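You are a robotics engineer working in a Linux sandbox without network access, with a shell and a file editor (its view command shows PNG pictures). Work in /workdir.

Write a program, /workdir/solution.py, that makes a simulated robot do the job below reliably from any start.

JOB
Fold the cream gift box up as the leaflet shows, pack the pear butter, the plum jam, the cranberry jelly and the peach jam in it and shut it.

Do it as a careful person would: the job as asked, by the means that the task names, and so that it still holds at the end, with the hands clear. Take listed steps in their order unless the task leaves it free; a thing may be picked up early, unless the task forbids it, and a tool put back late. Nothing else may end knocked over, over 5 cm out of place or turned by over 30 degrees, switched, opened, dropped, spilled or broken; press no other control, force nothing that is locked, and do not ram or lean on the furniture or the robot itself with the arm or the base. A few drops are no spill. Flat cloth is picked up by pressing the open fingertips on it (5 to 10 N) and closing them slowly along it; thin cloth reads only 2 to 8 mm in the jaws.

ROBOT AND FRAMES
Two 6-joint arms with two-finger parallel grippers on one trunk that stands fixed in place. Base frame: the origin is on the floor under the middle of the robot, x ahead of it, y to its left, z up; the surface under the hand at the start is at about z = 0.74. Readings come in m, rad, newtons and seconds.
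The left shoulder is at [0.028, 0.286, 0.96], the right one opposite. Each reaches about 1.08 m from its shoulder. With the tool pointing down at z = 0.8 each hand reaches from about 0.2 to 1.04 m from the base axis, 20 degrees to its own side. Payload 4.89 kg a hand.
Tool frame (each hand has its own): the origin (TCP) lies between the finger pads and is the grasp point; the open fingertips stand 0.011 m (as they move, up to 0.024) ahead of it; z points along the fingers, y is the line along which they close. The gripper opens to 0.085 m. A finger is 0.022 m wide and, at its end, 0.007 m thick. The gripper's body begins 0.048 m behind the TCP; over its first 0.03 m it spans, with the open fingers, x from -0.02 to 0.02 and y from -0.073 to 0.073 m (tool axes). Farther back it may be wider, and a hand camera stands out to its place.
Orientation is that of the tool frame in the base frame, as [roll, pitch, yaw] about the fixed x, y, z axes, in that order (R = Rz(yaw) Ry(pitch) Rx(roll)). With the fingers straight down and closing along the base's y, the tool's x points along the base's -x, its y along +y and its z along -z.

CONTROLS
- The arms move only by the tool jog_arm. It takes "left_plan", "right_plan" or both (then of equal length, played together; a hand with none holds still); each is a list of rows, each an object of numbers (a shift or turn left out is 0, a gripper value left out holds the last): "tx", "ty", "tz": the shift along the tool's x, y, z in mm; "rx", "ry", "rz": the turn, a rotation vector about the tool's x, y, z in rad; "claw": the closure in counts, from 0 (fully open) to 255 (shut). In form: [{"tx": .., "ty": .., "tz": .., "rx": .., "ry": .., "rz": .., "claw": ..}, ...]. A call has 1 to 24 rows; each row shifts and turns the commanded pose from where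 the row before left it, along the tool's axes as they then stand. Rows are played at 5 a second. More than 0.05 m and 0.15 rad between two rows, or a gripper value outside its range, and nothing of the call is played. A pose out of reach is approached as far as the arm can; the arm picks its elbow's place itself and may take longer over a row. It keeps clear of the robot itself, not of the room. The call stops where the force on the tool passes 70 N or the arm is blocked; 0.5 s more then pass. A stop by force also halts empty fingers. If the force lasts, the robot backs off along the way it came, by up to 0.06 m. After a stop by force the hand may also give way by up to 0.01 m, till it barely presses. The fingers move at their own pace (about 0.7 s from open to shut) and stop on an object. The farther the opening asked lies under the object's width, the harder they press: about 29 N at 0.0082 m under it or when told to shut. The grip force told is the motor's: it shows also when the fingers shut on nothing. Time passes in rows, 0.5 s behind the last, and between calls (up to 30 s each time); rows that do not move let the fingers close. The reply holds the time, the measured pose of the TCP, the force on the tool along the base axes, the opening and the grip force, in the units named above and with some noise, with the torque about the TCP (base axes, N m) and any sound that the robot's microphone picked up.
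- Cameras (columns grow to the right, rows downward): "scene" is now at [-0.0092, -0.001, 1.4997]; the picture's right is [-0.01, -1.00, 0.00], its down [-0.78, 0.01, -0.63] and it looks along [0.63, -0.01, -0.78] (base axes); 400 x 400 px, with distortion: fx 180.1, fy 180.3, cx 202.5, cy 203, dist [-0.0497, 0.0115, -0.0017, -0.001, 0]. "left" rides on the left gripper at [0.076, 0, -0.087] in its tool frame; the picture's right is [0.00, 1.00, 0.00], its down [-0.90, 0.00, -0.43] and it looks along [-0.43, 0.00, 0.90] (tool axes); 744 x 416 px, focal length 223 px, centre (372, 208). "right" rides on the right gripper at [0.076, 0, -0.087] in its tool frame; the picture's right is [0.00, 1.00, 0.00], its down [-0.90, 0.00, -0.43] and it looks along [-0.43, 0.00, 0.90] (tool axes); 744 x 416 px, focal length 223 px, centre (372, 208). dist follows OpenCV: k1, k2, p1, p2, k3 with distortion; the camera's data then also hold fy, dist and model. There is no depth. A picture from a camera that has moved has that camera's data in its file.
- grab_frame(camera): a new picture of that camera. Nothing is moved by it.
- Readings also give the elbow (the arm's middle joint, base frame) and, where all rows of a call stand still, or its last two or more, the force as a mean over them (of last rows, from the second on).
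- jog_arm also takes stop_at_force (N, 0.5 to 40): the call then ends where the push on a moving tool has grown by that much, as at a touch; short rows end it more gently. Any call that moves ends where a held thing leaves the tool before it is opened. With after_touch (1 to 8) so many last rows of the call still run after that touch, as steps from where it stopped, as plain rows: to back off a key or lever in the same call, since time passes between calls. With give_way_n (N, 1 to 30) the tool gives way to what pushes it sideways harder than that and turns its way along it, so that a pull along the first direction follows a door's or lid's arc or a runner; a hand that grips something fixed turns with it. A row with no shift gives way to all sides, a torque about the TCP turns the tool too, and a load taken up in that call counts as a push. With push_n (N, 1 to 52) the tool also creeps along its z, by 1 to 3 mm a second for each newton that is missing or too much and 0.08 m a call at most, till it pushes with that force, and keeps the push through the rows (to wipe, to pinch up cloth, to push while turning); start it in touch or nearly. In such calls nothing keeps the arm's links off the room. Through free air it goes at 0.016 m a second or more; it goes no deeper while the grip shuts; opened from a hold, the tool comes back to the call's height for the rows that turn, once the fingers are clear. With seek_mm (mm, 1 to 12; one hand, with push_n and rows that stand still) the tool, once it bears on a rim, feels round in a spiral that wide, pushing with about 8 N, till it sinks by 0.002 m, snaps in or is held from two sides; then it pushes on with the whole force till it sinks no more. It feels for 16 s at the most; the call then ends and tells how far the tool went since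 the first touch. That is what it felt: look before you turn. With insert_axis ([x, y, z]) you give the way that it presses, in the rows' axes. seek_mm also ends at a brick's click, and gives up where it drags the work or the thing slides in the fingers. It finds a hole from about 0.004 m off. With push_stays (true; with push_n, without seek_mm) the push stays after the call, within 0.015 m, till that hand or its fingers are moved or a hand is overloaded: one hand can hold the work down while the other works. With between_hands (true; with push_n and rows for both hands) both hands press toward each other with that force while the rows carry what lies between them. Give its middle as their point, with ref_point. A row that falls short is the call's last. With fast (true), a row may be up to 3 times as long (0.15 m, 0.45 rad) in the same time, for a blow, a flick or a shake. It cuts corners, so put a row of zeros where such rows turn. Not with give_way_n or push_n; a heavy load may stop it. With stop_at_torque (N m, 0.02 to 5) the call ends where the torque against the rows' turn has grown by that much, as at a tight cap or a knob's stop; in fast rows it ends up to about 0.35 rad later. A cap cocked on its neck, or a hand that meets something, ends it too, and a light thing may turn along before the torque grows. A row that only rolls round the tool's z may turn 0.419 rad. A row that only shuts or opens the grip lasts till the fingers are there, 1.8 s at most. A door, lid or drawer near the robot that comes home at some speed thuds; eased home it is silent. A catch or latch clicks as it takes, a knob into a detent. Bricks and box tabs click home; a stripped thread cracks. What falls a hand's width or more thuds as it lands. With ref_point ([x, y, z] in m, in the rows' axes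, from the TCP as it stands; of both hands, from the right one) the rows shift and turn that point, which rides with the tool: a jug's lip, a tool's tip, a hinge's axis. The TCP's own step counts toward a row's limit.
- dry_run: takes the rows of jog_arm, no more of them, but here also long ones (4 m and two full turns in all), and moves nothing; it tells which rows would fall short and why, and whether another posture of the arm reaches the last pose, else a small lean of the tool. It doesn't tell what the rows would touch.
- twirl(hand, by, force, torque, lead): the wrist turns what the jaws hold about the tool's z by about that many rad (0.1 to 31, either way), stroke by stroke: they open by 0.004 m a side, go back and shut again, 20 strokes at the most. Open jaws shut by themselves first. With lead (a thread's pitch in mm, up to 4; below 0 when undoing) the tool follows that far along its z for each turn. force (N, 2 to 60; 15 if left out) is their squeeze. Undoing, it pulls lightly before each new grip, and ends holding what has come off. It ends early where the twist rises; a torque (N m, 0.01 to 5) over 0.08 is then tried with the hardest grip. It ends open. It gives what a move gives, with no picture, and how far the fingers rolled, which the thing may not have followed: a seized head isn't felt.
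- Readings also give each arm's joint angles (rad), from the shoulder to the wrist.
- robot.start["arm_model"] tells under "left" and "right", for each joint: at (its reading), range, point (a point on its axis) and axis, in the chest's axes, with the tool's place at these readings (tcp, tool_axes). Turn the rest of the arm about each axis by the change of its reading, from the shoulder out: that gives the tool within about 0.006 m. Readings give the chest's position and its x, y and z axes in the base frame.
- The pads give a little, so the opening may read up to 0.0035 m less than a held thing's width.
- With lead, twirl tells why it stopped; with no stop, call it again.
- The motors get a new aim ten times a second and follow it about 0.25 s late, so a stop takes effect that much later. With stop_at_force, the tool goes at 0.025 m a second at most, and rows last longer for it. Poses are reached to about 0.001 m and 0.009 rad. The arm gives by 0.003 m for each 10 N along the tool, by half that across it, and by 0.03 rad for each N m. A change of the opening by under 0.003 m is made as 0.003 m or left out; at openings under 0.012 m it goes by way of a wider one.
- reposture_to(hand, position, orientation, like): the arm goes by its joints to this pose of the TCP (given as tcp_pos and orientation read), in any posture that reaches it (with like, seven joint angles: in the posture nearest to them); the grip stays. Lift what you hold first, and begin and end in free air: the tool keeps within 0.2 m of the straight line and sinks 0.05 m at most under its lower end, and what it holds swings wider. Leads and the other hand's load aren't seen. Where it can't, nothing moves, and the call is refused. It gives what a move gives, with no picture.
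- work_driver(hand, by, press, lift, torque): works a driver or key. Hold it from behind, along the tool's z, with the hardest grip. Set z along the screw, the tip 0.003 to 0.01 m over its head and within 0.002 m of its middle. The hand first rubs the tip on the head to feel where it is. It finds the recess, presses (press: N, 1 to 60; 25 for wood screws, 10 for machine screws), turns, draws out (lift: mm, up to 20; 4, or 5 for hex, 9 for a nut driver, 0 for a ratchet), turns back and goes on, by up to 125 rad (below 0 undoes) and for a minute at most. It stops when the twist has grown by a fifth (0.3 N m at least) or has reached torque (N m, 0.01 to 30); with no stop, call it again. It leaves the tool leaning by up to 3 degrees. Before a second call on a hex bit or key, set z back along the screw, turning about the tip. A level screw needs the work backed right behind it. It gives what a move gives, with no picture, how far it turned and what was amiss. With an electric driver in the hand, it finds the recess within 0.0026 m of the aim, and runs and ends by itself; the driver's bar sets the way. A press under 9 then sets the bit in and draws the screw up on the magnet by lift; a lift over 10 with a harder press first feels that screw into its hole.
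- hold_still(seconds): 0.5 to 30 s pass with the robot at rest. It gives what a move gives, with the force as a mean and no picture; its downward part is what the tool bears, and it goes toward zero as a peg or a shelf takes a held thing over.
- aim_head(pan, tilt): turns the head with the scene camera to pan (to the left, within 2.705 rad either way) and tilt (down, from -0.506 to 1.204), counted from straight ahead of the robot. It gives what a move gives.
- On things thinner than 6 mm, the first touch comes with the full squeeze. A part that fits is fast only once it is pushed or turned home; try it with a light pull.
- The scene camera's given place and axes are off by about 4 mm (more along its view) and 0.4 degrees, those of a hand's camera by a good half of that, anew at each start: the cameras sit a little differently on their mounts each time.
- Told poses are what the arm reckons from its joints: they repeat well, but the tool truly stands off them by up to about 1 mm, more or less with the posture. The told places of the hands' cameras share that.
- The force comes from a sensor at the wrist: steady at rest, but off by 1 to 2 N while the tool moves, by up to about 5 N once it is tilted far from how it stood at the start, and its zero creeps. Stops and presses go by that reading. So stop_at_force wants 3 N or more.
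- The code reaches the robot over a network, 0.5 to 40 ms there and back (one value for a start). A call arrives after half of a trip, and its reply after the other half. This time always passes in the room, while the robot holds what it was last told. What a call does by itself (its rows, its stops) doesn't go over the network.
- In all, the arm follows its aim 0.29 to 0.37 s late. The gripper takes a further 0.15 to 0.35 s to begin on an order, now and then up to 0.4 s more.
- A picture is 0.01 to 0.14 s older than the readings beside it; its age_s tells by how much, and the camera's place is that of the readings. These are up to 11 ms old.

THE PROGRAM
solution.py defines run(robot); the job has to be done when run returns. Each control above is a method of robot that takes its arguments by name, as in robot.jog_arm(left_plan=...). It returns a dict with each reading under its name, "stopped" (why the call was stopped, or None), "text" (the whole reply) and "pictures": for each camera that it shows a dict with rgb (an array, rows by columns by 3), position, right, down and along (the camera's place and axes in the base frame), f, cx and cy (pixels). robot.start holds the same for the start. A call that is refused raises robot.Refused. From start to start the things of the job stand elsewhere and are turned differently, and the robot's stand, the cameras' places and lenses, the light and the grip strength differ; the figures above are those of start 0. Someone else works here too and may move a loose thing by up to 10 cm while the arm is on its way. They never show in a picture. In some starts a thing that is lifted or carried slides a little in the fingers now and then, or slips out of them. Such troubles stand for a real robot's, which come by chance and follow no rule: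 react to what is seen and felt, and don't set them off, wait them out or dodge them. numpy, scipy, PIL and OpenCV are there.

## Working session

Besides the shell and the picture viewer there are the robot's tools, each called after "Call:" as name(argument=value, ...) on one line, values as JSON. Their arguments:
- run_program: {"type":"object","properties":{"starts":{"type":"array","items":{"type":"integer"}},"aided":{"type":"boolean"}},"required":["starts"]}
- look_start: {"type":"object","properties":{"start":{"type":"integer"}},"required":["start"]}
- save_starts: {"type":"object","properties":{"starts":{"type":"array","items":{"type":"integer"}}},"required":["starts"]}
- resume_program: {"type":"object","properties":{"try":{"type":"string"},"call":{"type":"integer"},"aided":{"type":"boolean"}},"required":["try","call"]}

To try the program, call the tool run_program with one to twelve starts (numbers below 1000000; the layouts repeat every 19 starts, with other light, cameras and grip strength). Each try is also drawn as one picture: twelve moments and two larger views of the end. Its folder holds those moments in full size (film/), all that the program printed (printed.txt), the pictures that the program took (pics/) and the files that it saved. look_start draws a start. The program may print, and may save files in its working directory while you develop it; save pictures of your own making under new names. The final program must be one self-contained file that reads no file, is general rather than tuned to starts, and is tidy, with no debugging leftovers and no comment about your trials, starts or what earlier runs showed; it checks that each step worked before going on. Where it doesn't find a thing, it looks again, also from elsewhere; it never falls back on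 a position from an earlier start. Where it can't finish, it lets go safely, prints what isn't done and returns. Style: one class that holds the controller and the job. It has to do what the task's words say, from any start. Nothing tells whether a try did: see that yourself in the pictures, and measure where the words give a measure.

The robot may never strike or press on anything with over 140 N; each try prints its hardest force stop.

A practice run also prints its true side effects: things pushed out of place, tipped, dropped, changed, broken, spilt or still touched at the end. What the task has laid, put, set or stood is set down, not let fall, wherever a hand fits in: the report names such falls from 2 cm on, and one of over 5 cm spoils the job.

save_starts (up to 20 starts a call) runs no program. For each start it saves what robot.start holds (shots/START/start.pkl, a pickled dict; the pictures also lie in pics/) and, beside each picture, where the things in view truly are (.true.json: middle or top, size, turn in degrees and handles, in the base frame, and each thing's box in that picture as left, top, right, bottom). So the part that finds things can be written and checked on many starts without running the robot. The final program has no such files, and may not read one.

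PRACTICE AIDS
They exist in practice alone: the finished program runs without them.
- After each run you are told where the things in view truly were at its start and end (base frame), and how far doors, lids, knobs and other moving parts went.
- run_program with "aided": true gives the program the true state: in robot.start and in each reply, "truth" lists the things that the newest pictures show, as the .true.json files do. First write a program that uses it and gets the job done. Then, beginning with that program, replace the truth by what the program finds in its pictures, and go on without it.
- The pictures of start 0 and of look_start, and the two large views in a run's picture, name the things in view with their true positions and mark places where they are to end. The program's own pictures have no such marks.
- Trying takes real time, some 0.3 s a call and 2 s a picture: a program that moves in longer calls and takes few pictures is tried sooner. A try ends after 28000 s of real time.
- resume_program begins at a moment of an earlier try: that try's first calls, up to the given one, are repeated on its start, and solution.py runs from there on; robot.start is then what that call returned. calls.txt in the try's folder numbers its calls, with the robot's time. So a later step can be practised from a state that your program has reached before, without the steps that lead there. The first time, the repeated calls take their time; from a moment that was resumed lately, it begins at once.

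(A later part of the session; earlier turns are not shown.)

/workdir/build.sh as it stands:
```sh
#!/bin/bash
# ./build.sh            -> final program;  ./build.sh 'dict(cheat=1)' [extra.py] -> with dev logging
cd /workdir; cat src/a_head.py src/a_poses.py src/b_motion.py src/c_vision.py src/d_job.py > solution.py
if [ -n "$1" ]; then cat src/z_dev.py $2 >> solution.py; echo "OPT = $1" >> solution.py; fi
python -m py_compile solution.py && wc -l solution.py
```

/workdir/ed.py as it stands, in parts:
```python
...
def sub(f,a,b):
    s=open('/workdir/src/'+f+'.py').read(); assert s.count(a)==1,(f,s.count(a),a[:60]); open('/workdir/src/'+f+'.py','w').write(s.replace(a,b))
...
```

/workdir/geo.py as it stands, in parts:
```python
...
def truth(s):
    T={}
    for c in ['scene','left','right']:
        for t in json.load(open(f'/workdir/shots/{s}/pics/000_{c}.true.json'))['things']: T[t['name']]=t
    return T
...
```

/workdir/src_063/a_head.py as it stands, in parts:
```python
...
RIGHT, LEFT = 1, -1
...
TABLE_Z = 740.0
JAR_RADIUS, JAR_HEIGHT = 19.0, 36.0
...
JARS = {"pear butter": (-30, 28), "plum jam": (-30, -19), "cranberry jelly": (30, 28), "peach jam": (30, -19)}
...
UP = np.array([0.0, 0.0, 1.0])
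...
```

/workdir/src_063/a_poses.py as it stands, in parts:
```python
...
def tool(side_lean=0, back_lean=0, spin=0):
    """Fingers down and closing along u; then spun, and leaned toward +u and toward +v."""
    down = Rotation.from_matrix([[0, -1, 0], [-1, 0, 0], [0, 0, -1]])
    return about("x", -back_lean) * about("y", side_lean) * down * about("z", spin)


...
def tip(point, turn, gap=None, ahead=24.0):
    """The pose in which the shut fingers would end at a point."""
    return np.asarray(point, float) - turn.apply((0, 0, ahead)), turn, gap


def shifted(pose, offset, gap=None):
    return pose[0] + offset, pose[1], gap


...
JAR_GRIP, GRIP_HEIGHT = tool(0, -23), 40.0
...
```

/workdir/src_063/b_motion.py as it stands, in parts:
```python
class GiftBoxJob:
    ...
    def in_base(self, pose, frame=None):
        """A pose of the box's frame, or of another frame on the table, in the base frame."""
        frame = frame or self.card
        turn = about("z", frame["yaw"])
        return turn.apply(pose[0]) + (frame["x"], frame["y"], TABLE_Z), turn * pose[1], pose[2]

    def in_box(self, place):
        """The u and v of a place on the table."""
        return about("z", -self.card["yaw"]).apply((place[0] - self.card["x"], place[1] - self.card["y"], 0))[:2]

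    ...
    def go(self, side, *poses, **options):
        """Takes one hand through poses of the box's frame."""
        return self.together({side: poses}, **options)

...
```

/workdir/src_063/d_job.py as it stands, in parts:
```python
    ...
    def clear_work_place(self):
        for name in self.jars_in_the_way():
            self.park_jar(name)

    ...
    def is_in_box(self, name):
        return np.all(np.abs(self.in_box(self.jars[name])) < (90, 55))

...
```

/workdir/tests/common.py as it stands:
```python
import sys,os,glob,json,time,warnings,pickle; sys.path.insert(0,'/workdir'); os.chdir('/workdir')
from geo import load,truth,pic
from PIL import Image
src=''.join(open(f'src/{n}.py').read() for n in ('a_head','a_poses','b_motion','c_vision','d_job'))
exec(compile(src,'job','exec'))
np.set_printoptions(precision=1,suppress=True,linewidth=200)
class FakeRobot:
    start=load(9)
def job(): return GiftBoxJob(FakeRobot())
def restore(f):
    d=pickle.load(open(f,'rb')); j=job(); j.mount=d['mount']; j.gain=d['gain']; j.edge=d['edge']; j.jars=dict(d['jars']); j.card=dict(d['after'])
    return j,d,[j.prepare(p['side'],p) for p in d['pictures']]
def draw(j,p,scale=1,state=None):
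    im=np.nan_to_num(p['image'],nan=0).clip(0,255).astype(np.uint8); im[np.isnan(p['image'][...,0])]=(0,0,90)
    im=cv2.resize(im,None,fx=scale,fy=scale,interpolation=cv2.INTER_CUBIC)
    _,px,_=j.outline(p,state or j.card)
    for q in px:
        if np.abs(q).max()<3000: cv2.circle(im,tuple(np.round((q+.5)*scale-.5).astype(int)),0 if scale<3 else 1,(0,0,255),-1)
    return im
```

```bash
cd /workdir && cat > tests/t_crowd2.py <<'E'
from common import *
class K(GiftBoxJob):
    def move(s,paths,**k):
        for side,p in paths.items(): s.aim[side]=p[-1]
        return True
    def grip(s,side,gap,hold=2): return 38
    def centre_jar(s,*a): return True
    def photograph(s,*a): return None
def room(pts,others):
    line=np.vstack([np.linspace(a,b,40) for a,b in zip(pts,pts[1:])])
    return min([np.linalg.norm(line-o,axis=1).min() for o in others]+[999])
res=[]
for n in range(19):
  for edge in (520,570):
    T=truth(n); J=K(FakeRobot())
    b=T['cream gift box']; J.card.update(x=b['centre'][0]*1000,y=b['centre'][1]*1000,yaw=b['yaw']); J.edge=(edge,0)
    J.jars={k:np.array(T[k]['centre'][:2])*1000 for k in JARS}
    J.clear_work_place()
    J.card.update(x=max(700,edge+130),y=0,yaw=-90)
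    P={k:J.in_box(J.jars[k]) for k in JARS}
    if edge==570: print(n,[tuple(int(x) for x in p) for p in P.values()])
    for i,k in enumerate(JARS):
        others=[P[o] for o in list(JARS)[i+1:]]; u,v=P[k]; sd=np.sign(u)
        old=room([(u,v),(sd*max(240,abs(u)),v),(sd*max(240,abs(u)),-50)],others)
        A=room([(u,v),(sd*230,v),(sd*230,-50),(sd*190,-50)],others)
        B=max(min(70,room([(u,v),(sd*l,v+dv),(sd*l,-50),(sd*190,-50)],others)) for l in range(230,500,30) for dv in (0,))
        C=max(min(70,room([(u,v),(sd*230,w),(sd*230,-50),(sd*190,-50)],others)) for w in np.arange(-50,300,20) if abs(u)>230 or w>=v)if abs(u)>230 else A
        res.append((old,A,B,C))
res=np.array(res); print((res<70).sum(0),(res<55).sum(0),(res<42).sum(0))
E
python tests/t_crowd2.py
```

```text
0 [(-289, 135), (-325, -3), (340, -60), (340, 164)]
1 [(-348, 31), (-350, -59), (287, 128), (340, 20)]
2 [(-345, 64), (-289, 210), (413, -63), (446, 63)]
3 [(-380, 216), (-320, 120), (310, 194), (367, 76)]
4 [(-338, -46), (-290, 30), (444, 66), (356, 133)]
5 [(-305, 15), (-338, -82), (317, -33), (310, 134)]
6 [(-330, 155), (-335, -59), (330, 9), (385, -60)]
7 [(-313, -65), (-290, 30), (350, -15), (424, -40)]
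8 [(-292, -9), (-359, 12), (325, 44), (449, 129)]
9 [(-287, 108), (-325, -1), (310, 209), (310, 59)]
10 [(-320, -59), (-411, 80), (295, 0), (310, 134)]
11 [(-370, -29), (-335, 60), (422, -43), (295, 0)]
12 [(-362, 70), (-289, 165), (286, 30), (326, 97)]
13 [(-320, -59), (-289, 180), (308, 68), (295, -45)]
14 [(-290, -29), (-289, 135), (295, 14), (321, 214)]
15 [(-495, -109), (-380, 60), (295, 44), (279, -43)]
16 [(-275, 190), (-290, 105), (498, -55), (407, -66)]
17 [(-305, 0), (-399, 5), (295, -45), (295, 59)]
18 [(-335, -59), (-290, 75), (392, -8), (310, -60)]
[25 14 10  9] [19  7  7  2] [14  3  2  0]
```

```bash
cd /workdir && cat ed.py && python - <<'E'
from ed import sub
sub('d_job','''        side = LEFT if self.jars[name][1] > 0 else RIGHT
''','''        side = LEFT if self.jars[name][1] > self.card["y"] else RIGHT
''')
sub('d_job','''    def carry(self, name, side, end):
        """Carries the held jar to above a pose: low over the table, unless another jar is near the way."""
        place, turn, _ = self.aim[side]
        line = np.linspace(place[:2], end[0][:2], 40)
        crowded = any(np.linalg.norm(line - other, axis=1).min() < 70
                      for key, other in self.jars.items() if key != name)
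        height = TABLE_Z + GRIP_HEIGHT + (48 if crowded else 14)
        self.move({side: [(np.array([*line[0], height]), turn, None), (np.array([*line[-1], height]), end[1], None)]},
                  step=25)

    def set_down(self, side, pose):
        """Lowers the held jar till it stands, and lets go of it."""
        self.move({side: [shifted(pose, 14 * UP)]}, step=12, hold=1)
''','''    def room_on_way(self, name, start, end):
        """How far a straight way stays from the middles of the other jars."""
        line = np.linspace(start[:2], end[:2], 40)
        return min(np.linalg.norm(line - place, axis=1).min() for other, place in self.jars.items() if other != name)

    def carry(self, name, side, end):
        """Carries the held jar to above a pose: low over the table, unless another jar is near the way."""
        start = self.aim[side]
        height = TABLE_Z + GRIP_HEIGHT + (48 if self.room_on_way(name, start[0], end[0]) < JAR_BERTH else 14)
        self.move({side: [(np.array([*place[:2], height]), turn, None) for place, turn, _ in (start, end)]}, step=25)

    def set_down(self, side, pose):
        """Lowers the held jar till it stands, and lets go of it."""
''')
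sub('d_job','''    def put_jar_in(self, name):
''','''    def bring_beside_box(self, name, side):
        """Carries the held jar past the others to the box's side, and feels there whether it has slid down."""
        v = self.in_box(self.jars[name])[1]
        lane = [self.in_base(tip((235 * side, v + shift, 0), tool()))[0]
                for shift in (0, 40, -40, 80, -80) if v + shift >= min(v, -50)]
        entry = max(lane, key=lambda place: min(self.room_on_way(name, self.jars[name], place), JAR_BERTH))
        corner, end = (self.in_base(tip((u * side, -50, GRIP_HEIGHT + 5), JAR_GRIP, ahead=0)) for u in (235, 185))
        for pose in ((entry, self.aim[side][1], None), corner, end):
            self.carry(name, side, pose)
        if self.room_on_way(name, end[0], end[0]) > JAR_BERTH and not self.move({side: [end]}, step=2, touch=4):
            raise RuntimeError(f"the {name} has slid down in the fingers")

    def put_jar_in(self, name):
''')
sub('d_job','''        place = np.array([*JARS[name], GRIP_HEIGHT + 2.5]), JAR_GRIP, None
        if self.is_in_box(name):
            self.move({side: [shifted(self.aim[side], 45 * UP)]}, step=12)
        else:
            u, v = self.in_box(self.jars[name])
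            beside = side * max(240, abs(u))
            self.carry(name, side, (self.in_base(tip((beside, v, 0), tool()))[0], self.aim[side][1], None))
            self.carry(name, side, self.in_base(tip((beside, -50, 0), JAR_GRIP, ahead=0)))
            self.go(side, *(tip(point, JAR_GRIP, ahead=0) for point in ((beside, -50, 90), (175 * side, -50, 117))),
                    shifted(place, (0, -20, 75)), step=25)
''','''        u, v = JARS[name]
        place = np.array([u, v, GRIP_HEIGHT + 2.5]), JAR_GRIP, None
        if self.is_in_box(name):
            self.move({side: [shifted(self.aim[side], 45 * UP)]}, step=12)
        else:
            self.bring_beside_box(name, side)
            crossing = (155 * side, -50, CROSSING_HEIGHT), (u, min(v, 8), CROSSING_HEIGHT)
            self.go(side, *(tip(point, JAR_GRIP, ahead=0) for point in crossing), step=25)
''')
sub('a_poses','''JAR_GRIP, GRIP_HEIGHT = tool(0, -23), 40.0
''','''JAR_GRIP, GRIP_HEIGHT = tool(0, -23), 40.0
# At this height a jar clears the walls even if it has slid down to the very fingertips.
CROSSING_HEIGHT = GRIP_HEIGHT + 85
''')
sub('a_head','''JAR_RADIUS, JAR_HEIGHT = 19.0, 36.0
''','''JAR_RADIUS, JAR_HEIGHT = 19.0, 36.0
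# The distance at which a held jar and the fingers pass another jar.
JAR_BERTH = 70
''')
E
python tests/t_crowd.py
```

```text
import re
def sub(f,a,b):
    s=open('/workdir/src/'+f+'.py').read(); assert s.count(a)==1,(f,s.count(a),a[:60]); open('/workdir/src/'+f+'.py','w').write(s.replace(a,b))
def method(f,name,new):
    """replace a method or function (with its decorator) by new text"""
    s=open('/workdir/src/'+f+'.py').read()
    m=re.search(r'^( *)(@staticmethod\n *)?def '+name+r'\(',s,re.M); ind=m.group(1)
    body=s.index('\n',s.index(':\n',m.end())+0)
    e=re.search(r'\n\n+(?= {0,%d}\S)'%len(ind),s[body:]); end=body+e.start()+1 if e else len(s)
    if not new: end=body+e.end() if e else end
    open('/workdir/src/'+f+'.py','w').write(s[:m.start()]+(new.strip('\n')+'\n' if new else '')+s[end:])
5 520 [('park', 'pear', 57, 154)]
5 570 [('park', 'pear', 58, 159)]
6 520 [('pack', 'cran', 62, 60), ('pack', 'cran', 62, 50)]
11 520 [('pack', 'cran', 38, 187)]
11 570 [('park', 'plum', 68, 106), ('pack', 'cran', 43, 187)]
13 520 [('pack', 'cran', 60, 119), ('pack', 'cran', 60, 50)]
13 570 [('pack', 'cran', 60, 119), ('pack', 'cran', 60, 50)]
15 520 [('pack', 'cran', 44, 90), ('pack', 'cran', 45, 50)]
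15 570 [('pack', 'cran', 44, 95), ('pack', 'cran', 45, 50)]
16 520 [('pack', 'pear', 55, 240), ('pack', 'cran', 37, 275)]
16 570 [('park', 'plum', 68, 208), ('pack', 'pear', 55, 240), ('pack', 'cran', 37, 275)]
527 20 3
```

```bash
cd /workdir && timeout 500 python tests/t_kin.py check 2>&1 | grep -i "jar\|carry\|beside\|set_down\| s {" | head -30; ./build.sh; awk 'length>120' solution.py | head; python -m pyflakes solution.py 2>&1 | head
```

```text
1019.5 s {'pear butter': array([728.8,  29.3]), 'plum jam': array([681.8,  30.5]), 'cranberry jelly': array([727.2, -30.7]), 'peach jam': array([680.2, -29.5])}
1355 solution.py
python3.13: No module named pyflakes
```

Call:
run_program(starts=[317,328,329,330,331,332,333,334,335,336,337,338])

```text
start 317: the program ran to its end; ended at 951 s after 436 calls; force stops 0; side effects: none; picture: runs/067_start317/film.png
truly, at the start (base frame, m): cream gift box middle [0.661, 0.016, 0.741], turned -108.0 degrees; pear butter middle [0.568, 0.218, 0.758], turned -166.0 degrees; cream gift box inside top [0.665, 0.014, 0.742], turned -108.0 degrees; plum jam middle [0.88, 0.263, 0.758], turned 26.0 degrees; cranberry jelly middle [0.77, -0.308, 0.758], turned 20.0 degrees; peach jam middle [0.653, -0.27, 0.758], turned -36.0 degrees; cream gift box left front ear middle [0.615, 0.154, 0.741], turned to -0.0 degrees (shut 90.0, open 0.0); cream gift box right inner wall middle [0.603, -0.169, 0.741], turned to 0.0 degrees (shut 90.0, open 0.0); cream gift box front wall middle [0.579, 0.042, 0.741], turned to 0.0 degrees (shut 90.0, open 0.0); cream gift box right wall top middle [0.613, -0.137, 0.741], turned to 0.0 degrees (shut 90.0, open 0.0); cream gift box left outer wall middle [0.7, 0.137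, 0.741], turned to -0.0 degrees (shut 90.0, open 0.0); cream gift box left wall top middle [0.71, 0.168, 0.741], turned to 0.0 degrees (shut 90.0, open 0.0); cream gift box left inner wall middle [0.719, 0.2, 0.741], turned to 0.0 degrees (shut 90.0, open 0.0); cream gift box right back ear middle [0.707, -0.123, 0.741], turned to 0.0 degrees (shut 90.0, open 0.0); cream gift box right outer wall middle [0.623, -0.106, 0.741], turned to -0.0 degrees (shut 90.0, open 0.0); cream gift box right lid wing middle [0.794, -0.143, 0.741], turned to 0.0 degrees (shut 90.0, open 0.0)
truly, at the end (base frame, m): cream gift box right wall top middle [0.699, -0.089, 0.803], turned to 89.7 degrees (shut 90.0, open 0.0); cream gift box left wall top middle [0.698, 0.098, 0.803], turned to 89.2 degrees (shut 90.0, open 0.0); cream gift box right outer wall middle [0.699, -0.091, 0.772], turned to 89.6 degrees (shut 90.0, open 0.0); cream gift box right lid wing middle [0.699, -0.084, 0.778], turned to 88.3 degrees (shut 90.0, open 0.0); cream gift box left outer wall middle [0.698, 0.101, 0.772], turned to 89.6 degrees (shut 90.0, open 0.0); cream gift box right inner wall middle [0.699, -0.087, 0.773], turned to 90.4 degrees (shut 90.0, open 0.0); cream gift box left inner wall middle [0.698, 0.096, 0.773], turned to 90.2 degrees (shut 90.0, open 0.0); cream gift box lid middle [0.698, 0.005, 0.801], turned to 90.9 degrees (shut 90.0, open 0.0); cream gift box front wall middle [0.642, 0.004, 0.772], turned to 89.2 degrees (shut 90.0, open 0.0); cream gift box tuck flap middle [0.644, 0.004, 0.771], turned to 88.7 degrees (shut 90.0, open 0.0)
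truly, parts that move: cream gift box left front ear turns from 90 (shut) to 0 (open) degrees: -0 at the start, -27.7 to 151.6 on the way, 89.5 at the end; cream gift box right inner wall turns from 90 (shut) to 0 (open) degrees: 0 at the start, 0 to 94.4 on the way, 90.4 at the end; cream gift box front wall turns from 90 (shut) to 0 (open) degrees: 0 at the start, 0 to 149.1 on the way, 89.2 at the end; cream gift box right wall top turns from 90 (shut) to 0 (open) degrees: 0 at the start, 0 to 103.9 on the way, 89.7 at the end; cream gift box left outer wall turns from 90 (shut) to 0 (open) degrees: -0 at the start, -0.1 to 90.4 on the way, 89.6 at the end; cream gift box left wall top turns from 90 (shut) to 0 (open) degrees: 0 at the start, -0.8 to 103.9 on the way, 89.2 at the end; cream gift box left inner wall turns from 90 (shut) to 0 (open) degrees: 0 at the start, 0 to 95.1 on the way, 90.2 at the end; cream gift box right back ear turns from 90 (shut) to 0 (open) degrees: 0 at the start, -27.6 to 151.2 on the way, 89.5 at the end
The box is folded, packed and shut.

start 328: the program ran to its end; ended at 933 s after 424 calls; force stops 0; side effects: none; picture: runs/067_start328/film.png
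truly, at the start (base frame, m): cream gift box middle [0.657, 0.034, 0.741], turned -78.0 degrees; pear butter middle [0.562, 0.263, 0.758], turned 137.0 degrees; cream gift box inside top [0.661, 0.035, 0.742], turned -78.0 degrees; plum jam middle [0.617, 0.338, 0.758], turned 9.0 degrees; cranberry jelly middle [0.667, -0.317, 0.758], turned -90.0 degrees; peach jam middle [0.842, -0.254, 0.758], turned -174.0 degrees; cream gift box left inner wall middle [0.615, 0.223, 0.741], turned to 0.0 degrees (shut 90.0, open 0.0); cream gift box left wall top middle [0.622, 0.191, 0.741], turned to 0.0 degrees (shut 90.0, open 0.0); cream gift box left back ear middle [0.715, 0.168, 0.741], turned to 0.0 degrees (shut 90.0, open 0.0); cream gift box left outer wall middle [0.63, 0.159, 0.741], turned to -0.0 degrees (shut 90.0, open 0.0); cream gift box left lid wing middle [0.803, 0.18, 0.741], turned to 0.0 degrees (shut 90.0, open 0.0); cream gift box right inner wall middle [0.699, -0.154, 0.741], turned to 0.0 degrees (shut 90.0, open 0.0); cream gift box left front ear middle [0.548, 0.131, 0.741], turned to -0.0 degrees (shut 90.0, open 0.0); cream gift box right wall top middle [0.691, -0.122, 0.741], turned to 0.0 degrees (shut 90.0, open 0.0); cream gift box right outer wall middle [0.684, -0.09, 0.741], turned to -0.0 degrees (shut 90.0, open 0.0); cream gift box back wall middle [0.742, 0.053, 0.741], turned to -0.0 degrees (shut 90.0, open 0.0)
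truly, at the end (base frame, m): cream gift box left wall top middle [0.701, 0.097, 0.803], turned to 88.7 degrees (shut 90.0, open 0.0); cream gift box right wall top middle [0.696, -0.091, 0.803], turned to 89.5 degrees (shut 90.0, open 0.0); cream gift box left outer wall middle [0.701, 0.099, 0.772], turned to 89.6 degrees (shut 90.0, open 0.0); cream gift box right outer wall middle [0.696, -0.093, 0.772], turned to 89.6 degrees (shut 90.0, open 0.0); cream gift box left inner wall middle [0.701, 0.094, 0.773], turned to 90.7 degrees (shut 90.0, open 0.0); cream gift box right lid wing middle [0.696, -0.085, 0.778], turned to 88.4 degrees (shut 90.0, open 0.0); cream gift box right inner wall middle [0.696, -0.088, 0.773], turned to 90.5 degrees (shut 90.0, open 0.0); cream gift box lid middle [0.698, 0.003, 0.801], turned to 90.9 degrees (shut 90.0, open 0.0); cream gift box front wall middle [0.642, 0.005, 0.772], turned to 89.2 degrees (shut 90.0, open 0.0); cream gift box tuck flap middle [0.644, 0.005, 0.771], turned to 88.7 degrees (shut 90.0, open 0.0); cream gift box back wall middle [0.754, 0.001, 0.772], turned to 91.2 degrees (shut 90.0, open 0.0); leaflet middle [1.063, -0.124, 0.873], turned -102.0 degrees
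truly, parts that move: cream gift box left inner wall turns from 90 (shut) to 0 (open) degrees: 0 at the start, 0 to 94.3 on the way, 90.7 at the end; cream gift box left wall top turns from 90 (shut) to 0 (open) degrees: 0 at the start, -0.9 to 103.8 on the way, 88.7 at the end; cream gift box left back ear turns from 90 (shut) to 0 (open) degrees: 0 at the start, -27.6 to 149.7 on the way, 89.5 at the end; cream gift box left outer wall turns from 90 (shut) to 0 (open) degrees: -0 at the start, -0.1 to 90.4 on the way, 89.6 at the end; cream gift box left lid wing turns from 90 (shut) to 0 (open) degrees: 0 at the start, -0.4 to 92.4 on the way, 89 at the end; cream gift box right inner wall turns from 90 (shut) to 0 (open) degrees: 0 at the start, 0 to 95.5 on the way, 90.5 at the end; cream gift box left front ear turns from 90 (shut) to 0 (open) degrees: -0 at the start, -25 to 155.7 on the way, 89.5 at the end; cream gift box right wall top turns from 90 (shut) to 0 (open) degrees: 0 at the start, 0 to 103.5 on the way, 89.5 at the end
The box is folded, packed and shut.

start 329: the program ran to its end; ended at 896 s after 397 calls; force stops 0; side effects: none; picture: runs/067_start329/film.png
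truly, at the start (base frame, m): cream gift box middle [0.748, 0.066, 0.741], turned -151.0 degrees; pear butter middle [0.855, 0.331, 0.758], turned 129.0 degrees; cream gift box inside top [0.75, 0.063, 0.742], turned -151.0 degrees; plum jam middle [0.587, 0.333, 0.758], turned 100.0 degrees; cranberry jelly middle [0.71, -0.33, 0.758], turned 113.0 degrees; peach jam middle [0.608, -0.28, 0.758], turned -167.0 degrees; cream gift box right front ear middle [0.603, 0.083, 0.741], turned to -0.0 degrees (shut 90.0, open 0.0); cream gift box front wall middle [0.706, 0.142, 0.741], turned to 0.0 degrees (shut 90.0, open 0.0); cream gift box right outer wall middle [0.637, 0.004, 0.741], turned to -0.0 degrees (shut 90.0, open 0.0); cream gift box right wall top middle [0.608, -0.012, 0.741], turned to 0.0 degrees (shut 90.0, open 0.0); cream gift box left front ear middle [0.81, 0.198, 0.741], turned to -0.0 degrees (shut 90.0, open 0.0); cream gift box right inner wall middle [0.579, -0.028, 0.741], turned to 0.0 degrees (shut 90.0, open 0.0); cream gift box right lid wing middle [0.736, -0.14, 0.741], turned to 0.0 degrees (shut 90.0, open 0.0); cream gift box right back ear middle [0.687, -0.066, 0.741], turned to 0.0 degrees (shut 90.0, open 0.0); cream gift box left outer wall middle [0.859, 0.128, 0.741], turned to -0.0 degrees (shut 90.0, open 0.0); cream gift box back wall middle [0.791, -0.01, 0.741], turned to -0.0 degrees (shut 90.0, open 0.0)
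truly, at the end (base frame, m): cream gift box right wall top middle [0.698, -0.091, 0.803], turned to 88.3 degrees (shut 90.0, open 0.0); cream gift box left wall top middle [0.702, 0.096, 0.803], turned to 89.0 degrees (shut 90.0, open 0.0); cream gift box left outer wall middle [0.702, 0.099, 0.772], turned to 89.6 degrees (shut 90.0, open 0.0); cream gift box right outer wall middle [0.698, -0.093, 0.772], turned to 89.6 degrees (shut 90.0, open 0.0); cream gift box right lid wing middle [0.697, -0.085, 0.778], turned to 88.3 degrees (shut 90.0, open 0.0); cream gift box right inner wall middle [0.698, -0.089, 0.773], turned to 91.7 degrees (shut 90.0, open 0.0); cream gift box left inner wall middle [0.702, 0.094, 0.773], turned to 90.3 degrees (shut 90.0, open 0.0); cream gift box lid middle [0.7, 0.003, 0.801], turned to 90.9 degrees (shut 90.0, open 0.0); cream gift box front wall middle [0.643, 0.004, 0.772], turned to 89.2 degrees (shut 90.0, open 0.0); cream gift box tuck flap middle [0.645, 0.004, 0.771], turned to 88.7 degrees (shut 90.0, open 0.0); cream gift box back wall middle [0.755, 0.001, 0.772], turned to 91.2 degrees (shut 90.0, open 0.0)
truly, parts that move: cream gift box right front ear turns from 90 (shut) to 0 (open) degrees: -0 at the start, -27.6 to 150.2 on the way, 89.5 at the end; cream gift box front wall turns from 90 (shut) to 0 (open) degrees: 0 at the start, 0 to 149 on the way, 89.2 at the end; cream gift box right outer wall turns from 90 (shut) to 0 (open) degrees: -0 at the start, -0.1 to 90.4 on the way, 89.6 at the end; cream gift box right wall top turns from 90 (shut) to 0 (open) degrees: 0 at the start, 0 to 103.7 on the way, 88.3 at the end; cream gift box left front ear turns from 90 (shut) to 0 (open) degrees: -0 at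 the start, -27.6 to 150.4 on the way, 89.5 at the end; cream gift box right inner wall turns from 90 (shut) to 0 (open) degrees: 0 at the start, 0 to 94 on the way, 91.7 at the end; cream gift box right lid wing turns from 90 (shut) to 0 (open) degrees: 0 at the start, -0.2 to 95.3 on the way, 88.3 at the end; cream gift box right back ear turns from 90 (shut) to 0 (open) degrees: 0 at the start, -27.6 to 149.9 on the way, 89.5 at the end
The box is folded, packed and shut.

start 330: the program ran to its end; ended at 916 s after 417 calls; force stops 0; side effects: none; picture: runs/067_start330/film.png
truly, at the start (base frame, m): cream gift box middle [0.75, -0.059, 0.741], turned -131.0 degrees; pear butter middle [0.634, 0.313, 0.758], turned 108.0 degrees; cream gift box inside top [0.753, -0.061, 0.742], turned -131.0 degrees; plum jam middle [0.649, 0.141, 0.758], turned 36.0 degrees; cranberry jelly middle [0.685, -0.35, 0.758], turned 160.0 degrees; peach jam middle [0.66, -0.424, 0.758], turned 171.0 degrees; cream gift box right inner wall middle [0.624, -0.205, 0.741], turned to 0.0 degrees (shut 90.0, open 0.0); cream gift box right wall top middle [0.645, -0.181, 0.741], turned to 0.0 degrees (shut 90.0, open 0.0); cream gift box right outer wall middle [0.667, -0.155, 0.741], turned to -0.0 degrees (shut 90.0, open 0.0); cream gift box right back ear middle [0.738, -0.204, 0.741], turned to 0.0 degrees (shut 90.0, open 0.0); cream gift box right front ear middle [0.608, -0.093, 0.741], turned to -0.0 degrees (shut 90.0, open 0.0); cream gift box front wall middle [0.684, -0.002, 0.741], turned to 0.0 degrees (shut 90.0, open 0.0); cream gift box left front ear middle [0.762, 0.086, 0.741], turned to -0.0 degrees (shut 90.0, open 0.0); cream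 gift box right lid wing middle [0.81, -0.256, 0.741], turned to 0.0 degrees (shut 90.0, open 0.0)
truly, at the end (base frame, m): cream gift box left wall top middle [0.704, 0.097, 0.803], turned to 88.8 degrees (shut 90.0, open 0.0); cream gift box right wall top middle [0.699, -0.09, 0.803], turned to 89.7 degrees (shut 90.0, open 0.0); cream gift box left outer wall middle [0.704, 0.1, 0.772], turned to 89.6 degrees (shut 90.0, open 0.0); cream gift box right outer wall middle [0.699, -0.092, 0.772], turned to 89.6 degrees (shut 90.0, open 0.0); cream gift box left inner wall middle [0.704, 0.095, 0.773], turned to 90.6 degrees (shut 90.0, open 0.0); cream gift box right lid wing middle [0.699, -0.084, 0.778], turned to 88.3 degrees (shut 90.0, open 0.0); cream gift box right inner wall middle [0.699, -0.088, 0.773], turned to 90.4 degrees (shut 90.0, open 0.0); cream gift box lid middle [0.702, 0.004, 0.801], turned to 91.0 degrees (shut 90.0, open 0.0); cream gift box front wall middle [0.645, 0.005, 0.772], turned to 89.2 degrees (shut 90.0, open 0.0); cream gift box tuck flap middle [0.647, 0.005, 0.771], turned to 88.6 degrees (shut 90.0, open 0.0); cream gift box back wall middle [0.757, 0.002, 0.772], turned to 91.2 degrees (shut 90.0, open 0.0)
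truly, parts that move: cream gift box right inner wall turns from 90 (shut) to 0 (open) degrees: 0 at the start, 0 to 105.3 on the way, 90.4 at the end; cream gift box right wall top turns from 90 (shut) to 0 (open) degrees: 0 at the start, 0 to 103.8 on the way, 89.7 at the end; cream gift box right outer wall turns from 90 (shut) to 0 (open) degrees: -0 at the start, -0.1 to 90.4 on the way, 89.6 at the end; cream gift box right back ear turns from 90 (shut) to 0 (open) degrees: 0 at the start, -27.6 to 147.6 on the way, 89.5 at the end; cream gift box right front ear turns from 90 (shut) to 0 (open) degrees: -0 at the start, -25.5 to 151.3 on the way, 89.5 at the end; cream gift box front wall turns from 90 (shut) to 0 (open) degrees: 0 at the start, 0 to 148.2 on the way, 89.2 at the end; cream gift box left front ear turns from 90 (shut) to 0 (open) degrees: -0 at the start, -25.5 to 155.5 on the way, 89.5 at the end; cream gift box right lid wing turns from 90 (shut) to 0 (open) degrees: 0 at the start, 0 to 93.4 on the way, 88.3 at the end
The box is folded, packed and shut.

start 331: the program ran to its end; ended at 943 s after 418 calls; force stops 0; side effects: none; picture: runs/067_start331/film.png
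truly, at the start (base frame, m): cream gift box middle [0.755, -0.08, 0.741], turned -127.0 degrees; pear butter middle [0.69, 0.292, 0.758], turned 21.0 degrees; cream gift box inside top [0.758, -0.082, 0.742], turned -127.0 degrees; plum jam middle [0.712, 0.359, 0.758], turned 68.0 degrees; cranberry jelly middle [0.841, -0.232, 0.76], turned -46.0 degrees; peach jam middle [0.83, -0.449, 0.758], turned 55.0 degrees; cream gift box right inner wall middle [0.639, -0.234, 0.741], turned to -0.0 degrees (shut 90.0, open 0.0); cream gift box right wall top middle [0.659, -0.208, 0.741], turned to -0.0 degrees (shut 90.0, open 0.0); cream gift box right back ear middle [0.752, -0.225, 0.741], turned to 0.0 degrees (shut 90.0, open 0.0); cream gift box right outer wall middle [0.679, -0.181, 0.741], turned to 0.0 degrees (shut 90.0, open 0.0); cream gift box right lid wing middle [0.828, -0.273, 0.741], turned to 0.0 degrees (shut 90.0, open 0.0); cream gift box right front ear middle [0.616, -0.123, 0.741], turned to 0.0 degrees (shut 90.0, open 0.0); cream gift box left front ear middle [0.758, 0.066, 0.741], turned to -0.0 degrees (shut 90.0, open 0.0); cream gift box front wall middle [0.686, -0.028, 0.741], turned to 0.0 degrees (shut 90.0, open 0.0); cream gift box back wall middle [0.825, -0.132, 0.741], turned to -0.0 degrees (shut 90.0, open 0.0); cream gift box lid middle [0.893, -0.183, 0.741], turned to 0.0 degrees (shut 90.0, open 0.0)
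truly, at the end (base frame, m): cream gift box left wall top middle [0.702, 0.096, 0.803], turned to 88.8 degrees (shut 90.0, open 0.0); cream gift box right wall top middle [0.705, -0.092, 0.803], turned to 89.2 degrees (shut 90.0, open 0.0); cream gift box left outer wall middle [0.702, 0.098, 0.772], turned to 89.6 degrees (shut 90.0, open 0.0); cream gift box right outer wall middle [0.705, -0.094, 0.772], turned to 89.6 degrees (shut 90.0, open 0.0); cream gift box right lid wing middle [0.704, -0.086, 0.778], turned to 88.4 degrees (shut 90.0, open 0.0); cream gift box left inner wall middle [0.702, 0.093, 0.773], turned to 90.5 degrees (shut 90.0, open 0.0); cream gift box right inner wall middle [0.705, -0.089, 0.773], turned to 90.8 degrees (shut 90.0, open 0.0); cream gift box lid middle [0.703, 0.002, 0.801], turned to 90.9 degrees (shut 90.0, open 0.0); cream gift box front wall middle [0.647, 0.001, 0.772], turned to 89.2 degrees (shut 90.0, open 0.0); cream gift box tuck flap middle [0.649, 0.001, 0.771], turned to 88.7 degrees (shut 90.0, open 0.0); cream gift box back wall middle [0.759, 0.003, 0.772], turned to 91.2 degrees (shut 90.0, open 0.0)
truly, parts that move: cream gift box right inner wall turns from 90 (shut) to 0 (open) degrees: -0 at the start, -0 to 93.9 on the way, 90.8 at the end; cream gift box right wall top turns from 90 (shut) to 0 (open) degrees: -0 at the start, -0 to 104.1 on the way, 89.2 at the end; cream gift box right back ear turns from 90 (shut) to 0 (open) degrees: 0 at the start, -27.6 to 150.8 on the way, 89.5 at the end; cream gift box right outer wall turns from 90 (shut) to 0 (open) degrees: 0 at the start, -0.1 to 90.4 on the way, 89.6 at the end; cream gift box right lid wing turns from 90 (shut) to 0 (open) degrees: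 0 at the start, 0 to 93.5 on the way, 88.4 at the end; cream gift box right front ear turns from 90 (shut) to 0 (open) degrees: 0 at the start, -23.7 to 150.2 on the way, 89.5 at the end; cream gift box left front ear turns from 90 (shut) to 0 (open) degrees: -0 at the start, -23.7 to 151.8 on the way, 89.5 at the end; cream gift box front wall turns from 90 (shut) to 0 (open) degrees: 0 at the start, 0 to 147.6 on the way, 89.2 at the end
The box is folded, packed and shut.

start 332: the program ran to its end; ended at 949 s after 422 calls; force stops 0; side effects: none; picture: runs/067_start332/film.png
truly, at the start (base frame, m): cream gift box middle [0.714, -0.012, 0.741], turned -94.0 degrees; pear butter middle [0.808, 0.287, 0.758], turned -96.0 degrees; cream gift box inside top [0.718, -0.013, 0.742], turned -94.0 degrees; plum jam middle [0.698, 0.325, 0.758], turned 41.0 degrees; cranberry jelly middle [0.938, -0.223, 0.758], turned 78.0 degrees; peach jam middle [0.758, -0.276, 0.758], turned 95.0 degrees; cream gift box left front ear middle [0.636, 0.111, 0.741], turned to -0.0 degrees (shut 90.0, open 0.0); cream gift box left inner wall middle [0.726, 0.18, 0.741], turned to 0.0 degrees (shut 90.0, open 0.0); cream gift box left wall top middle [0.724, 0.148, 0.741], turned to 0.0 degrees (shut 90.0, open 0.0); cream gift box left outer wall middle [0.722, 0.114, 0.741], turned to -0.0 degrees (shut 90.0, open 0.0); cream gift box right front ear middle [0.621, -0.125, 0.741], turned to -0.0 degrees (shut 90.0, open 0.0); cream gift box right inner wall middle [0.702, -0.205, 0.741], turned to 0.0 degrees (shut 90.0, open 0.0); cream gift box right wall top middle [0.704, -0.172, 0.741], turned to 0.0 degrees (shut 90.0, open 0.0); cream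 gift box right outer wall middle [0.706, -0.139, 0.741], turned to -0.0 degrees (shut 90.0, open 0.0); cream gift box front wall middle [0.627, -0.007, 0.741], turned to 0.0 degrees (shut 90.0, open 0.0); cream gift box left back ear middle [0.806, 0.1, 0.741], turned to 0.0 degrees (shut 90.0, open 0.0)
truly, at the end (base frame, m): cream gift box left wall top middle [0.7, 0.097, 0.803], turned to 89.0 degrees (shut 90.0, open 0.0); cream gift box right wall top middle [0.699, -0.09, 0.803], turned to 89.0 degrees (shut 90.0, open 0.0); cream gift box left outer wall middle [0.7, 0.099, 0.772], turned to 89.6 degrees (shut 90.0, open 0.0); cream gift box right outer wall middle [0.699, -0.093, 0.772], turned to 89.6 degrees (shut 90.0, open 0.0); cream gift box right lid wing middle [0.699, -0.085, 0.778], turned to 88.3 degrees (shut 90.0, open 0.0); cream gift box left inner wall middle [0.7, 0.094, 0.773], turned to 90.4 degrees (shut 90.0, open 0.0); cream gift box right inner wall middle [0.699, -0.088, 0.773], turned to 91.1 degrees (shut 90.0, open 0.0); cream gift box lid middle [0.699, 0.003, 0.801], turned to 90.9 degrees (shut 90.0, open 0.0); cream gift box front wall middle [0.643, 0.003, 0.772], turned to 89.2 degrees (shut 90.0, open 0.0); cream gift box tuck flap middle [0.645, 0.003, 0.771], turned to 88.7 degrees (shut 90.0, open 0.0)
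truly, parts that move: cream gift box left front ear turns from 90 (shut) to 0 (open) degrees: -0 at the start, -27.7 to 151.8 on the way, 89.5 at the end; cream gift box left inner wall turns from 90 (shut) to 0 (open) degrees: 0 at the start, 0 to 97.5 on the way, 90.4 at the end; cream gift box left wall top turns from 90 (shut) to 0 (open) degrees: 0 at the start, -0.9 to 103.6 on the way, 89 at the end; cream gift box left outer wall turns from 90 (shut) to 0 (open) degrees: -0 at the start, -0.1 to 90.4 on the way, 89.6 at the end; cream gift box right front ear turns from 90 (shut) to 0 (open) degrees: -0 at the start, -27.7 to 151.3 on the way, 89.5 at the end; cream gift box right inner wall turns from 90 (shut) to 0 (open) degrees: 0 at the start, 0 to 106 on the way, 91.1 at the end; cream gift box right wall top turns from 90 (shut) to 0 (open) degrees: 0 at the start, 0 to 103.5 on the way, 89 at the end; cream gift box right outer wall turns from 90 (shut) to 0 (open) degrees: -0 at the start, -0.1 to 90.4 on the way, 89.6 at the end
Trouble: the cranberry jelly was not gripped.
The box is folded, packed and shut.

start 333: the program ran to its end; ended at 984 s after 453 calls; force stops 0; side effects: none; picture: runs/067_start333/film.png
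truly, at the start (base frame, m): cream gift box middle [0.745, 0.062, 0.741], turned -28.0 degrees; pear butter middle [0.665, 0.287, 0.758], turned -72.0 degrees; cream gift box inside top [0.747, 0.065, 0.742], turned -28.0 degrees; plum jam middle [0.78, 0.411, 0.758], turned -122.0 degrees; cranberry jelly middle [0.706, -0.196, 0.758], turned -115.0 degrees; peach jam middle [0.832, -0.261, 0.758], turned 88.0 degrees; cream gift box left inner wall middle [0.575, 0.153, 0.741], turned to -0.0 degrees (shut 90.0, open 0.0); cream gift box left wall top middle [0.604, 0.137, 0.741], turned to -0.0 degrees (shut 90.0, open 0.0); cream gift box left back ear middle [0.681, 0.193, 0.741], turned to 0.0 degrees (shut 90.0, open 0.0); cream gift box left outer wall middle [0.633, 0.122, 0.741], turned to -0.0 degrees (shut 90.0, open 0.0); cream gift box left lid wing middle [0.73, 0.268, 0.741], turned to 0.0 degrees (shut 90.0, open 0.0); cream gift box front wall middle [0.704, -0.015, 0.741], turned to 0.0 degrees (shut 90.0, open 0.0); cream gift box right front ear middle [0.809, -0.069, 0.741], turned to -0.0 degrees (shut 90.0, open 0.0); cream gift box left front ear middle [0.601, 0.042, 0.741], turned to -0.0 degrees (shut 90.0, open 0.0); cream gift box back wall middle [0.786, 0.139, 0.741], turned to -0.0 degrees (shut 90.0, open 0.0); cream gift box lid middle [0.827, 0.214, 0.741], turned to -0.0 degrees (shut 90.0, open 0.0)
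truly, at the end (base frame, m): cream gift box left wall top middle [0.693, 0.106, 0.803], turned to 88.7 degrees (shut 90.0, open 0.0); cream gift box right wall top middle [0.7, -0.081, 0.803], turned to 89.3 degrees (shut 90.0, open 0.0); cream gift box left outer wall middle [0.693, 0.108, 0.772], turned to 89.6 degrees (shut 90.0, open 0.0); cream gift box right outer wall middle [0.7, -0.084, 0.772], turned to 89.6 degrees (shut 90.0, open 0.0); cream gift box right lid wing middle [0.699, -0.076, 0.778], turned to 88.4 degrees (shut 90.0, open 0.0); cream gift box left inner wall middle [0.693, 0.103, 0.773], turned to 90.6 degrees (shut 90.0, open 0.0); cream gift box right inner wall middle [0.7, -0.079, 0.773], turned to 90.7 degrees (shut 90.0, open 0.0); cream gift box lid middle [0.696, 0.012, 0.801], turned to 90.9 degrees (shut 90.0, open 0.0); cream gift box front wall middle [0.64, 0.01, 0.772], turned to 89.2 degrees (shut 90.0, open 0.0); cream gift box tuck flap middle [0.642, 0.01, 0.771], turned to 88.7 degrees (shut 90.0, open 0.0); cream gift box back wall middle [0.752, 0.014, 0.772], turned to 91.2 degrees (shut 90.0, open 0.0)
truly, parts that move: cream gift box left inner wall turns from 90 (shut) to 0 (open) degrees: -0 at the start, -0 to 95.5 on the way, 90.6 at the end; cream gift box left wall top turns from 90 (shut) to 0 (open) degrees: -0 at the start, -0.8 to 103.7 on the way, 88.7 at the end; cream gift box left back ear turns from 90 (shut) to 0 (open) degrees: 0 at the start, -27.6 to 159.7 on the way, 89.5 at the end; cream gift box left outer wall turns from 90 (shut) to 0 (open) degrees: -0 at the start, -0.1 to 90.4 on the way, 89.6 at the end; cream gift box left lid wing turns from 90 (shut) to 0 (open) degrees: 0 at the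 start, -0.1 to 94.4 on the way, 89 at the end; cream gift box front wall turns from 90 (shut) to 0 (open) degrees: 0 at the start, 0 to 148.8 on the way, 89.2 at the end; cream gift box right front ear turns from 90 (shut) to 0 (open) degrees: -0 at the start, -27.3 to 152.5 on the way, 89.5 at the end; cream gift box left front ear turns from 90 (shut) to 0 (open) degrees: -0 at the start, -27.3 to 148.3 on the way, 89.5 at the end
The box is folded, packed and shut.

start 334: the program ran to its end; ended at 943 s after 423 calls; force stops 0; side effects: none; picture: runs/067_start334/film.png
truly, at the start (base frame, m): cream gift box middle [0.707, 0.053, 0.741], turned -134.0 degrees; pear butter middle [0.67, 0.37, 0.758], turned -11.0 degrees; cream gift box inside top [0.71, 0.05, 0.742], turned -134.0 degrees; plum jam middle [0.663, 0.292, 0.758], turned 0.0 degrees; cranberry jelly middle [0.657, -0.422, 0.758], turned -65.0 degrees; peach jam middle [0.699, -0.253, 0.758], turned 84.0 degrees; cream gift box right lid wing middle [0.757, -0.148, 0.741], turned to 0.0 degrees (shut 90.0, open 0.0); cream gift box right back ear middle [0.687, -0.092, 0.741], turned to 0.0 degrees (shut 90.0, open 0.0); cream gift box left front ear middle [0.726, 0.197, 0.741], turned to -0.0 degrees (shut 90.0, open 0.0); cream gift box right inner wall middle [0.574, -0.087, 0.741], turned to 0.0 degrees (shut 90.0, open 0.0); cream gift box right wall top middle [0.596, -0.064, 0.741], turned to 0.0 degrees (shut 90.0, open 0.0); cream gift box right outer wall middle [0.619, -0.039, 0.741], turned to -0.0 degrees (shut 90.0, open 0.0); cream gift box tuck flap middle [0.892, -0.124, 0.741], turned to -0.0 degrees (shut 90.0, open 0.0); cream gift box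 lid middle [0.832, -0.067, 0.741], turned to -0.0 degrees (shut 90.0, open 0.0); cream gift box left inner wall middle [0.84, 0.193, 0.741], turned to 0.0 degrees (shut 90.0, open 0.0); cream gift box left wall top middle [0.817, 0.169, 0.741], turned to 0.0 degrees (shut 90.0, open 0.0)
truly, at the end (base frame, m): cream gift box left wall top middle [0.701, 0.097, 0.803], turned to 88.8 degrees (shut 90.0, open 0.0); cream gift box right wall top middle [0.702, -0.091, 0.803], turned to 88.5 degrees (shut 90.0, open 0.0); cream gift box left outer wall middle [0.701, 0.099, 0.772], turned to 89.6 degrees (shut 90.0, open 0.0); cream gift box right outer wall middle [0.702, -0.093, 0.772], turned to 89.6 degrees (shut 90.0, open 0.0); cream gift box right lid wing middle [0.702, -0.085, 0.778], turned to 88.3 degrees (shut 90.0, open 0.0); cream gift box left inner wall middle [0.701, 0.094, 0.773], turned to 90.6 degrees (shut 90.0, open 0.0); cream gift box right inner wall middle [0.702, -0.088, 0.773], turned to 91.5 degrees (shut 90.0, open 0.0); cream gift box lid middle [0.701, 0.003, 0.801], turned to 90.9 degrees (shut 90.0, open 0.0); cream gift box front wall middle [0.645, 0.002, 0.772], turned to 89.2 degrees (shut 90.0, open 0.0); cream gift box tuck flap middle [0.647, 0.002, 0.771], turned to 88.7 degrees (shut 90.0, open 0.0)
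truly, parts that move: cream gift box right lid wing turns from 90 (shut) to 0 (open) degrees: 0 at the start, -0.2 to 93.1 on the way, 88.3 at the end; cream gift box right back ear turns from 90 (shut) to 0 (open) degrees: 0 at the start, -27.6 to 148.5 on the way, 89.5 at the end; cream gift box left front ear turns from 90 (shut) to 0 (open) degrees: -0 at the start, -27.7 to 151.7 on the way, 89.5 at the end; cream gift box right inner wall turns from 90 (shut) to 0 (open) degrees: 0 at the start, 0 to 93.8 on the way, 91.5 at the end; cream gift box right wall top turns from 90 (shut) to 0 (open) degrees: 0 at the start, 0 to 104 on the way, 88.5 at the end; cream gift box right outer wall turns from 90 (shut) to 0 (open) degrees: -0 at the start, -0.1 to 90.4 on the way, 89.6 at the end; cream gift box tuck flap turns from 90 (shut) to 0 (open) degrees: -0 at the start, -0 to 114.2 on the way, 88.7 at the end; cream gift box lid turns from 90 (shut) to 0 (open) degrees: -0 at the start, -31.7 to 90.9 on the way, 90.9 at the end
The box is folded, packed and shut.

start 335: the program ran to its end; ended at 923 s after 402 calls; force stops 0; side effects: none; picture: runs/067_start335/film.png
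truly, at the start (base frame, m): cream gift box middle [0.694, 0.044, 0.741], turned -111.0 degrees; pear butter middle [0.77, 0.362, 0.758], turned 0.0 degrees; cream gift box inside top [0.698, 0.042, 0.742], turned -111.0 degrees; plum jam middle [0.818, 0.2, 0.759], turned 34.0 degrees; cranberry jelly middle [0.731, -0.286, 0.758], turned 127.0 degrees; peach jam middle [0.798, -0.326, 0.758], turned -168.0 degrees; cream gift box left front ear middle [0.657, 0.185, 0.741], turned to -0.0 degrees (shut 90.0, open 0.0); cream gift box left outer wall middle [0.74, 0.162, 0.741], turned to -0.0 degrees (shut 90.0, open 0.0); cream gift box left wall top middle [0.752, 0.193, 0.741], turned to -0.0 degrees (shut 90.0, open 0.0); cream gift box front wall middle [0.613, 0.075, 0.741], turned to -0.0 degrees (shut 90.0, open 0.0); cream gift box left inner wall middle [0.764, 0.224, 0.741], turned to 0.0 degrees (shut 90.0, open 0.0); cream gift box right inner wall middle [0.624, -0.136, 0.741], turned to -0.0 degrees (shut 90.0, open 0.0); cream gift box left back ear middle [0.816, 0.123, 0.741], turned to 0.0 degrees (shut 90.0, open 0.0); cream gift box right wall top middle [0.636, -0.106, 0.741], turned to -0.0 degrees (shut 90.0, open 0.0); cream gift box right outer wall middle [0.648, -0.075, 0.741], turned to -0.0 degrees (shut 90.0, open 0.0); cream gift box right back ear middle [0.731, -0.097, 0.741], turned to 0.0 degrees (shut 90.0, open 0.0)
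truly, at the end (base frame, m): cream gift box right wall top middle [0.701, -0.086, 0.803], turned to 88.6 degrees (shut 90.0, open 0.0); cream gift box left wall top middle [0.698, 0.102, 0.803], turned to 88.4 degrees (shut 90.0, open 0.0); cream gift box right outer wall middle [0.701, -0.088, 0.772], turned to 89.6 degrees (shut 90.0, open 0.0); cream gift box right lid wing middle [0.7, -0.08, 0.778], turned to 88.4 degrees (shut 90.0, open 0.0); cream gift box left outer wall middle [0.698, 0.104, 0.772], turned to 89.6 degrees (shut 90.0, open 0.0); cream gift box left inner wall middle [0.698, 0.099, 0.773], turned to 90.9 degrees (shut 90.0, open 0.0); cream gift box lid middle [0.699, 0.008, 0.801], turned to 90.9 degrees (shut 90.0, open 0.0); cream gift box front wall middle [0.643, 0.007, 0.772], turned to 89.2 degrees (shut 90.0, open 0.0); cream gift box tuck flap middle [0.645, 0.007, 0.771], turned to 88.7 degrees (shut 90.0, open 0.0); cream gift box back wall middle [0.755, 0.009, 0.772], turned to 91.2 degrees (shut 90.0, open 0.0)
truly, parts that move: cream gift box left front ear turns from 90 (shut) to 0 (open) degrees: -0 at the start, -27.7 to 149 on the way, 89.5 at the end; cream gift box left outer wall turns from 90 (shut) to 0 (open) degrees: -0 at the start, -0.1 to 90.4 on the way, 89.6 at the end; cream gift box left wall top turns from 90 (shut) to 0 (open) degrees: -0 at the start, -0.8 to 104.2 on the way, 88.4 at the end; cream gift box front wall turns from 90 (shut) to 0 (open) degrees: -0 at the start, -0 to 149 on the way, 89.2 at the end; cream gift box left inner wall turns from 90 (shut) to 0 (open) degrees: 0 at the start, 0 to 92.9 on the way, 90.9 at the end; cream gift box right inner wall turns from 90 (shut) to 0 (open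) degrees: -0 at the start, -0 to 92.4 on the way, 91.4 at the end; cream gift box left back ear turns from 90 (shut) to 0 (open) degrees: 0 at the start, -27.6 to 156.7 on the way, 89.5 at the end; cream gift box right wall top turns from 90 (shut) to 0 (open) degrees: -0 at the start, -0 to 104.1 on the way, 88.6 at the end
The box is folded, packed and shut.

start 336: the program ran to its end; ended at 980 s after 439 calls; force stops 0; side effects: none; picture: runs/067_start336/film.png
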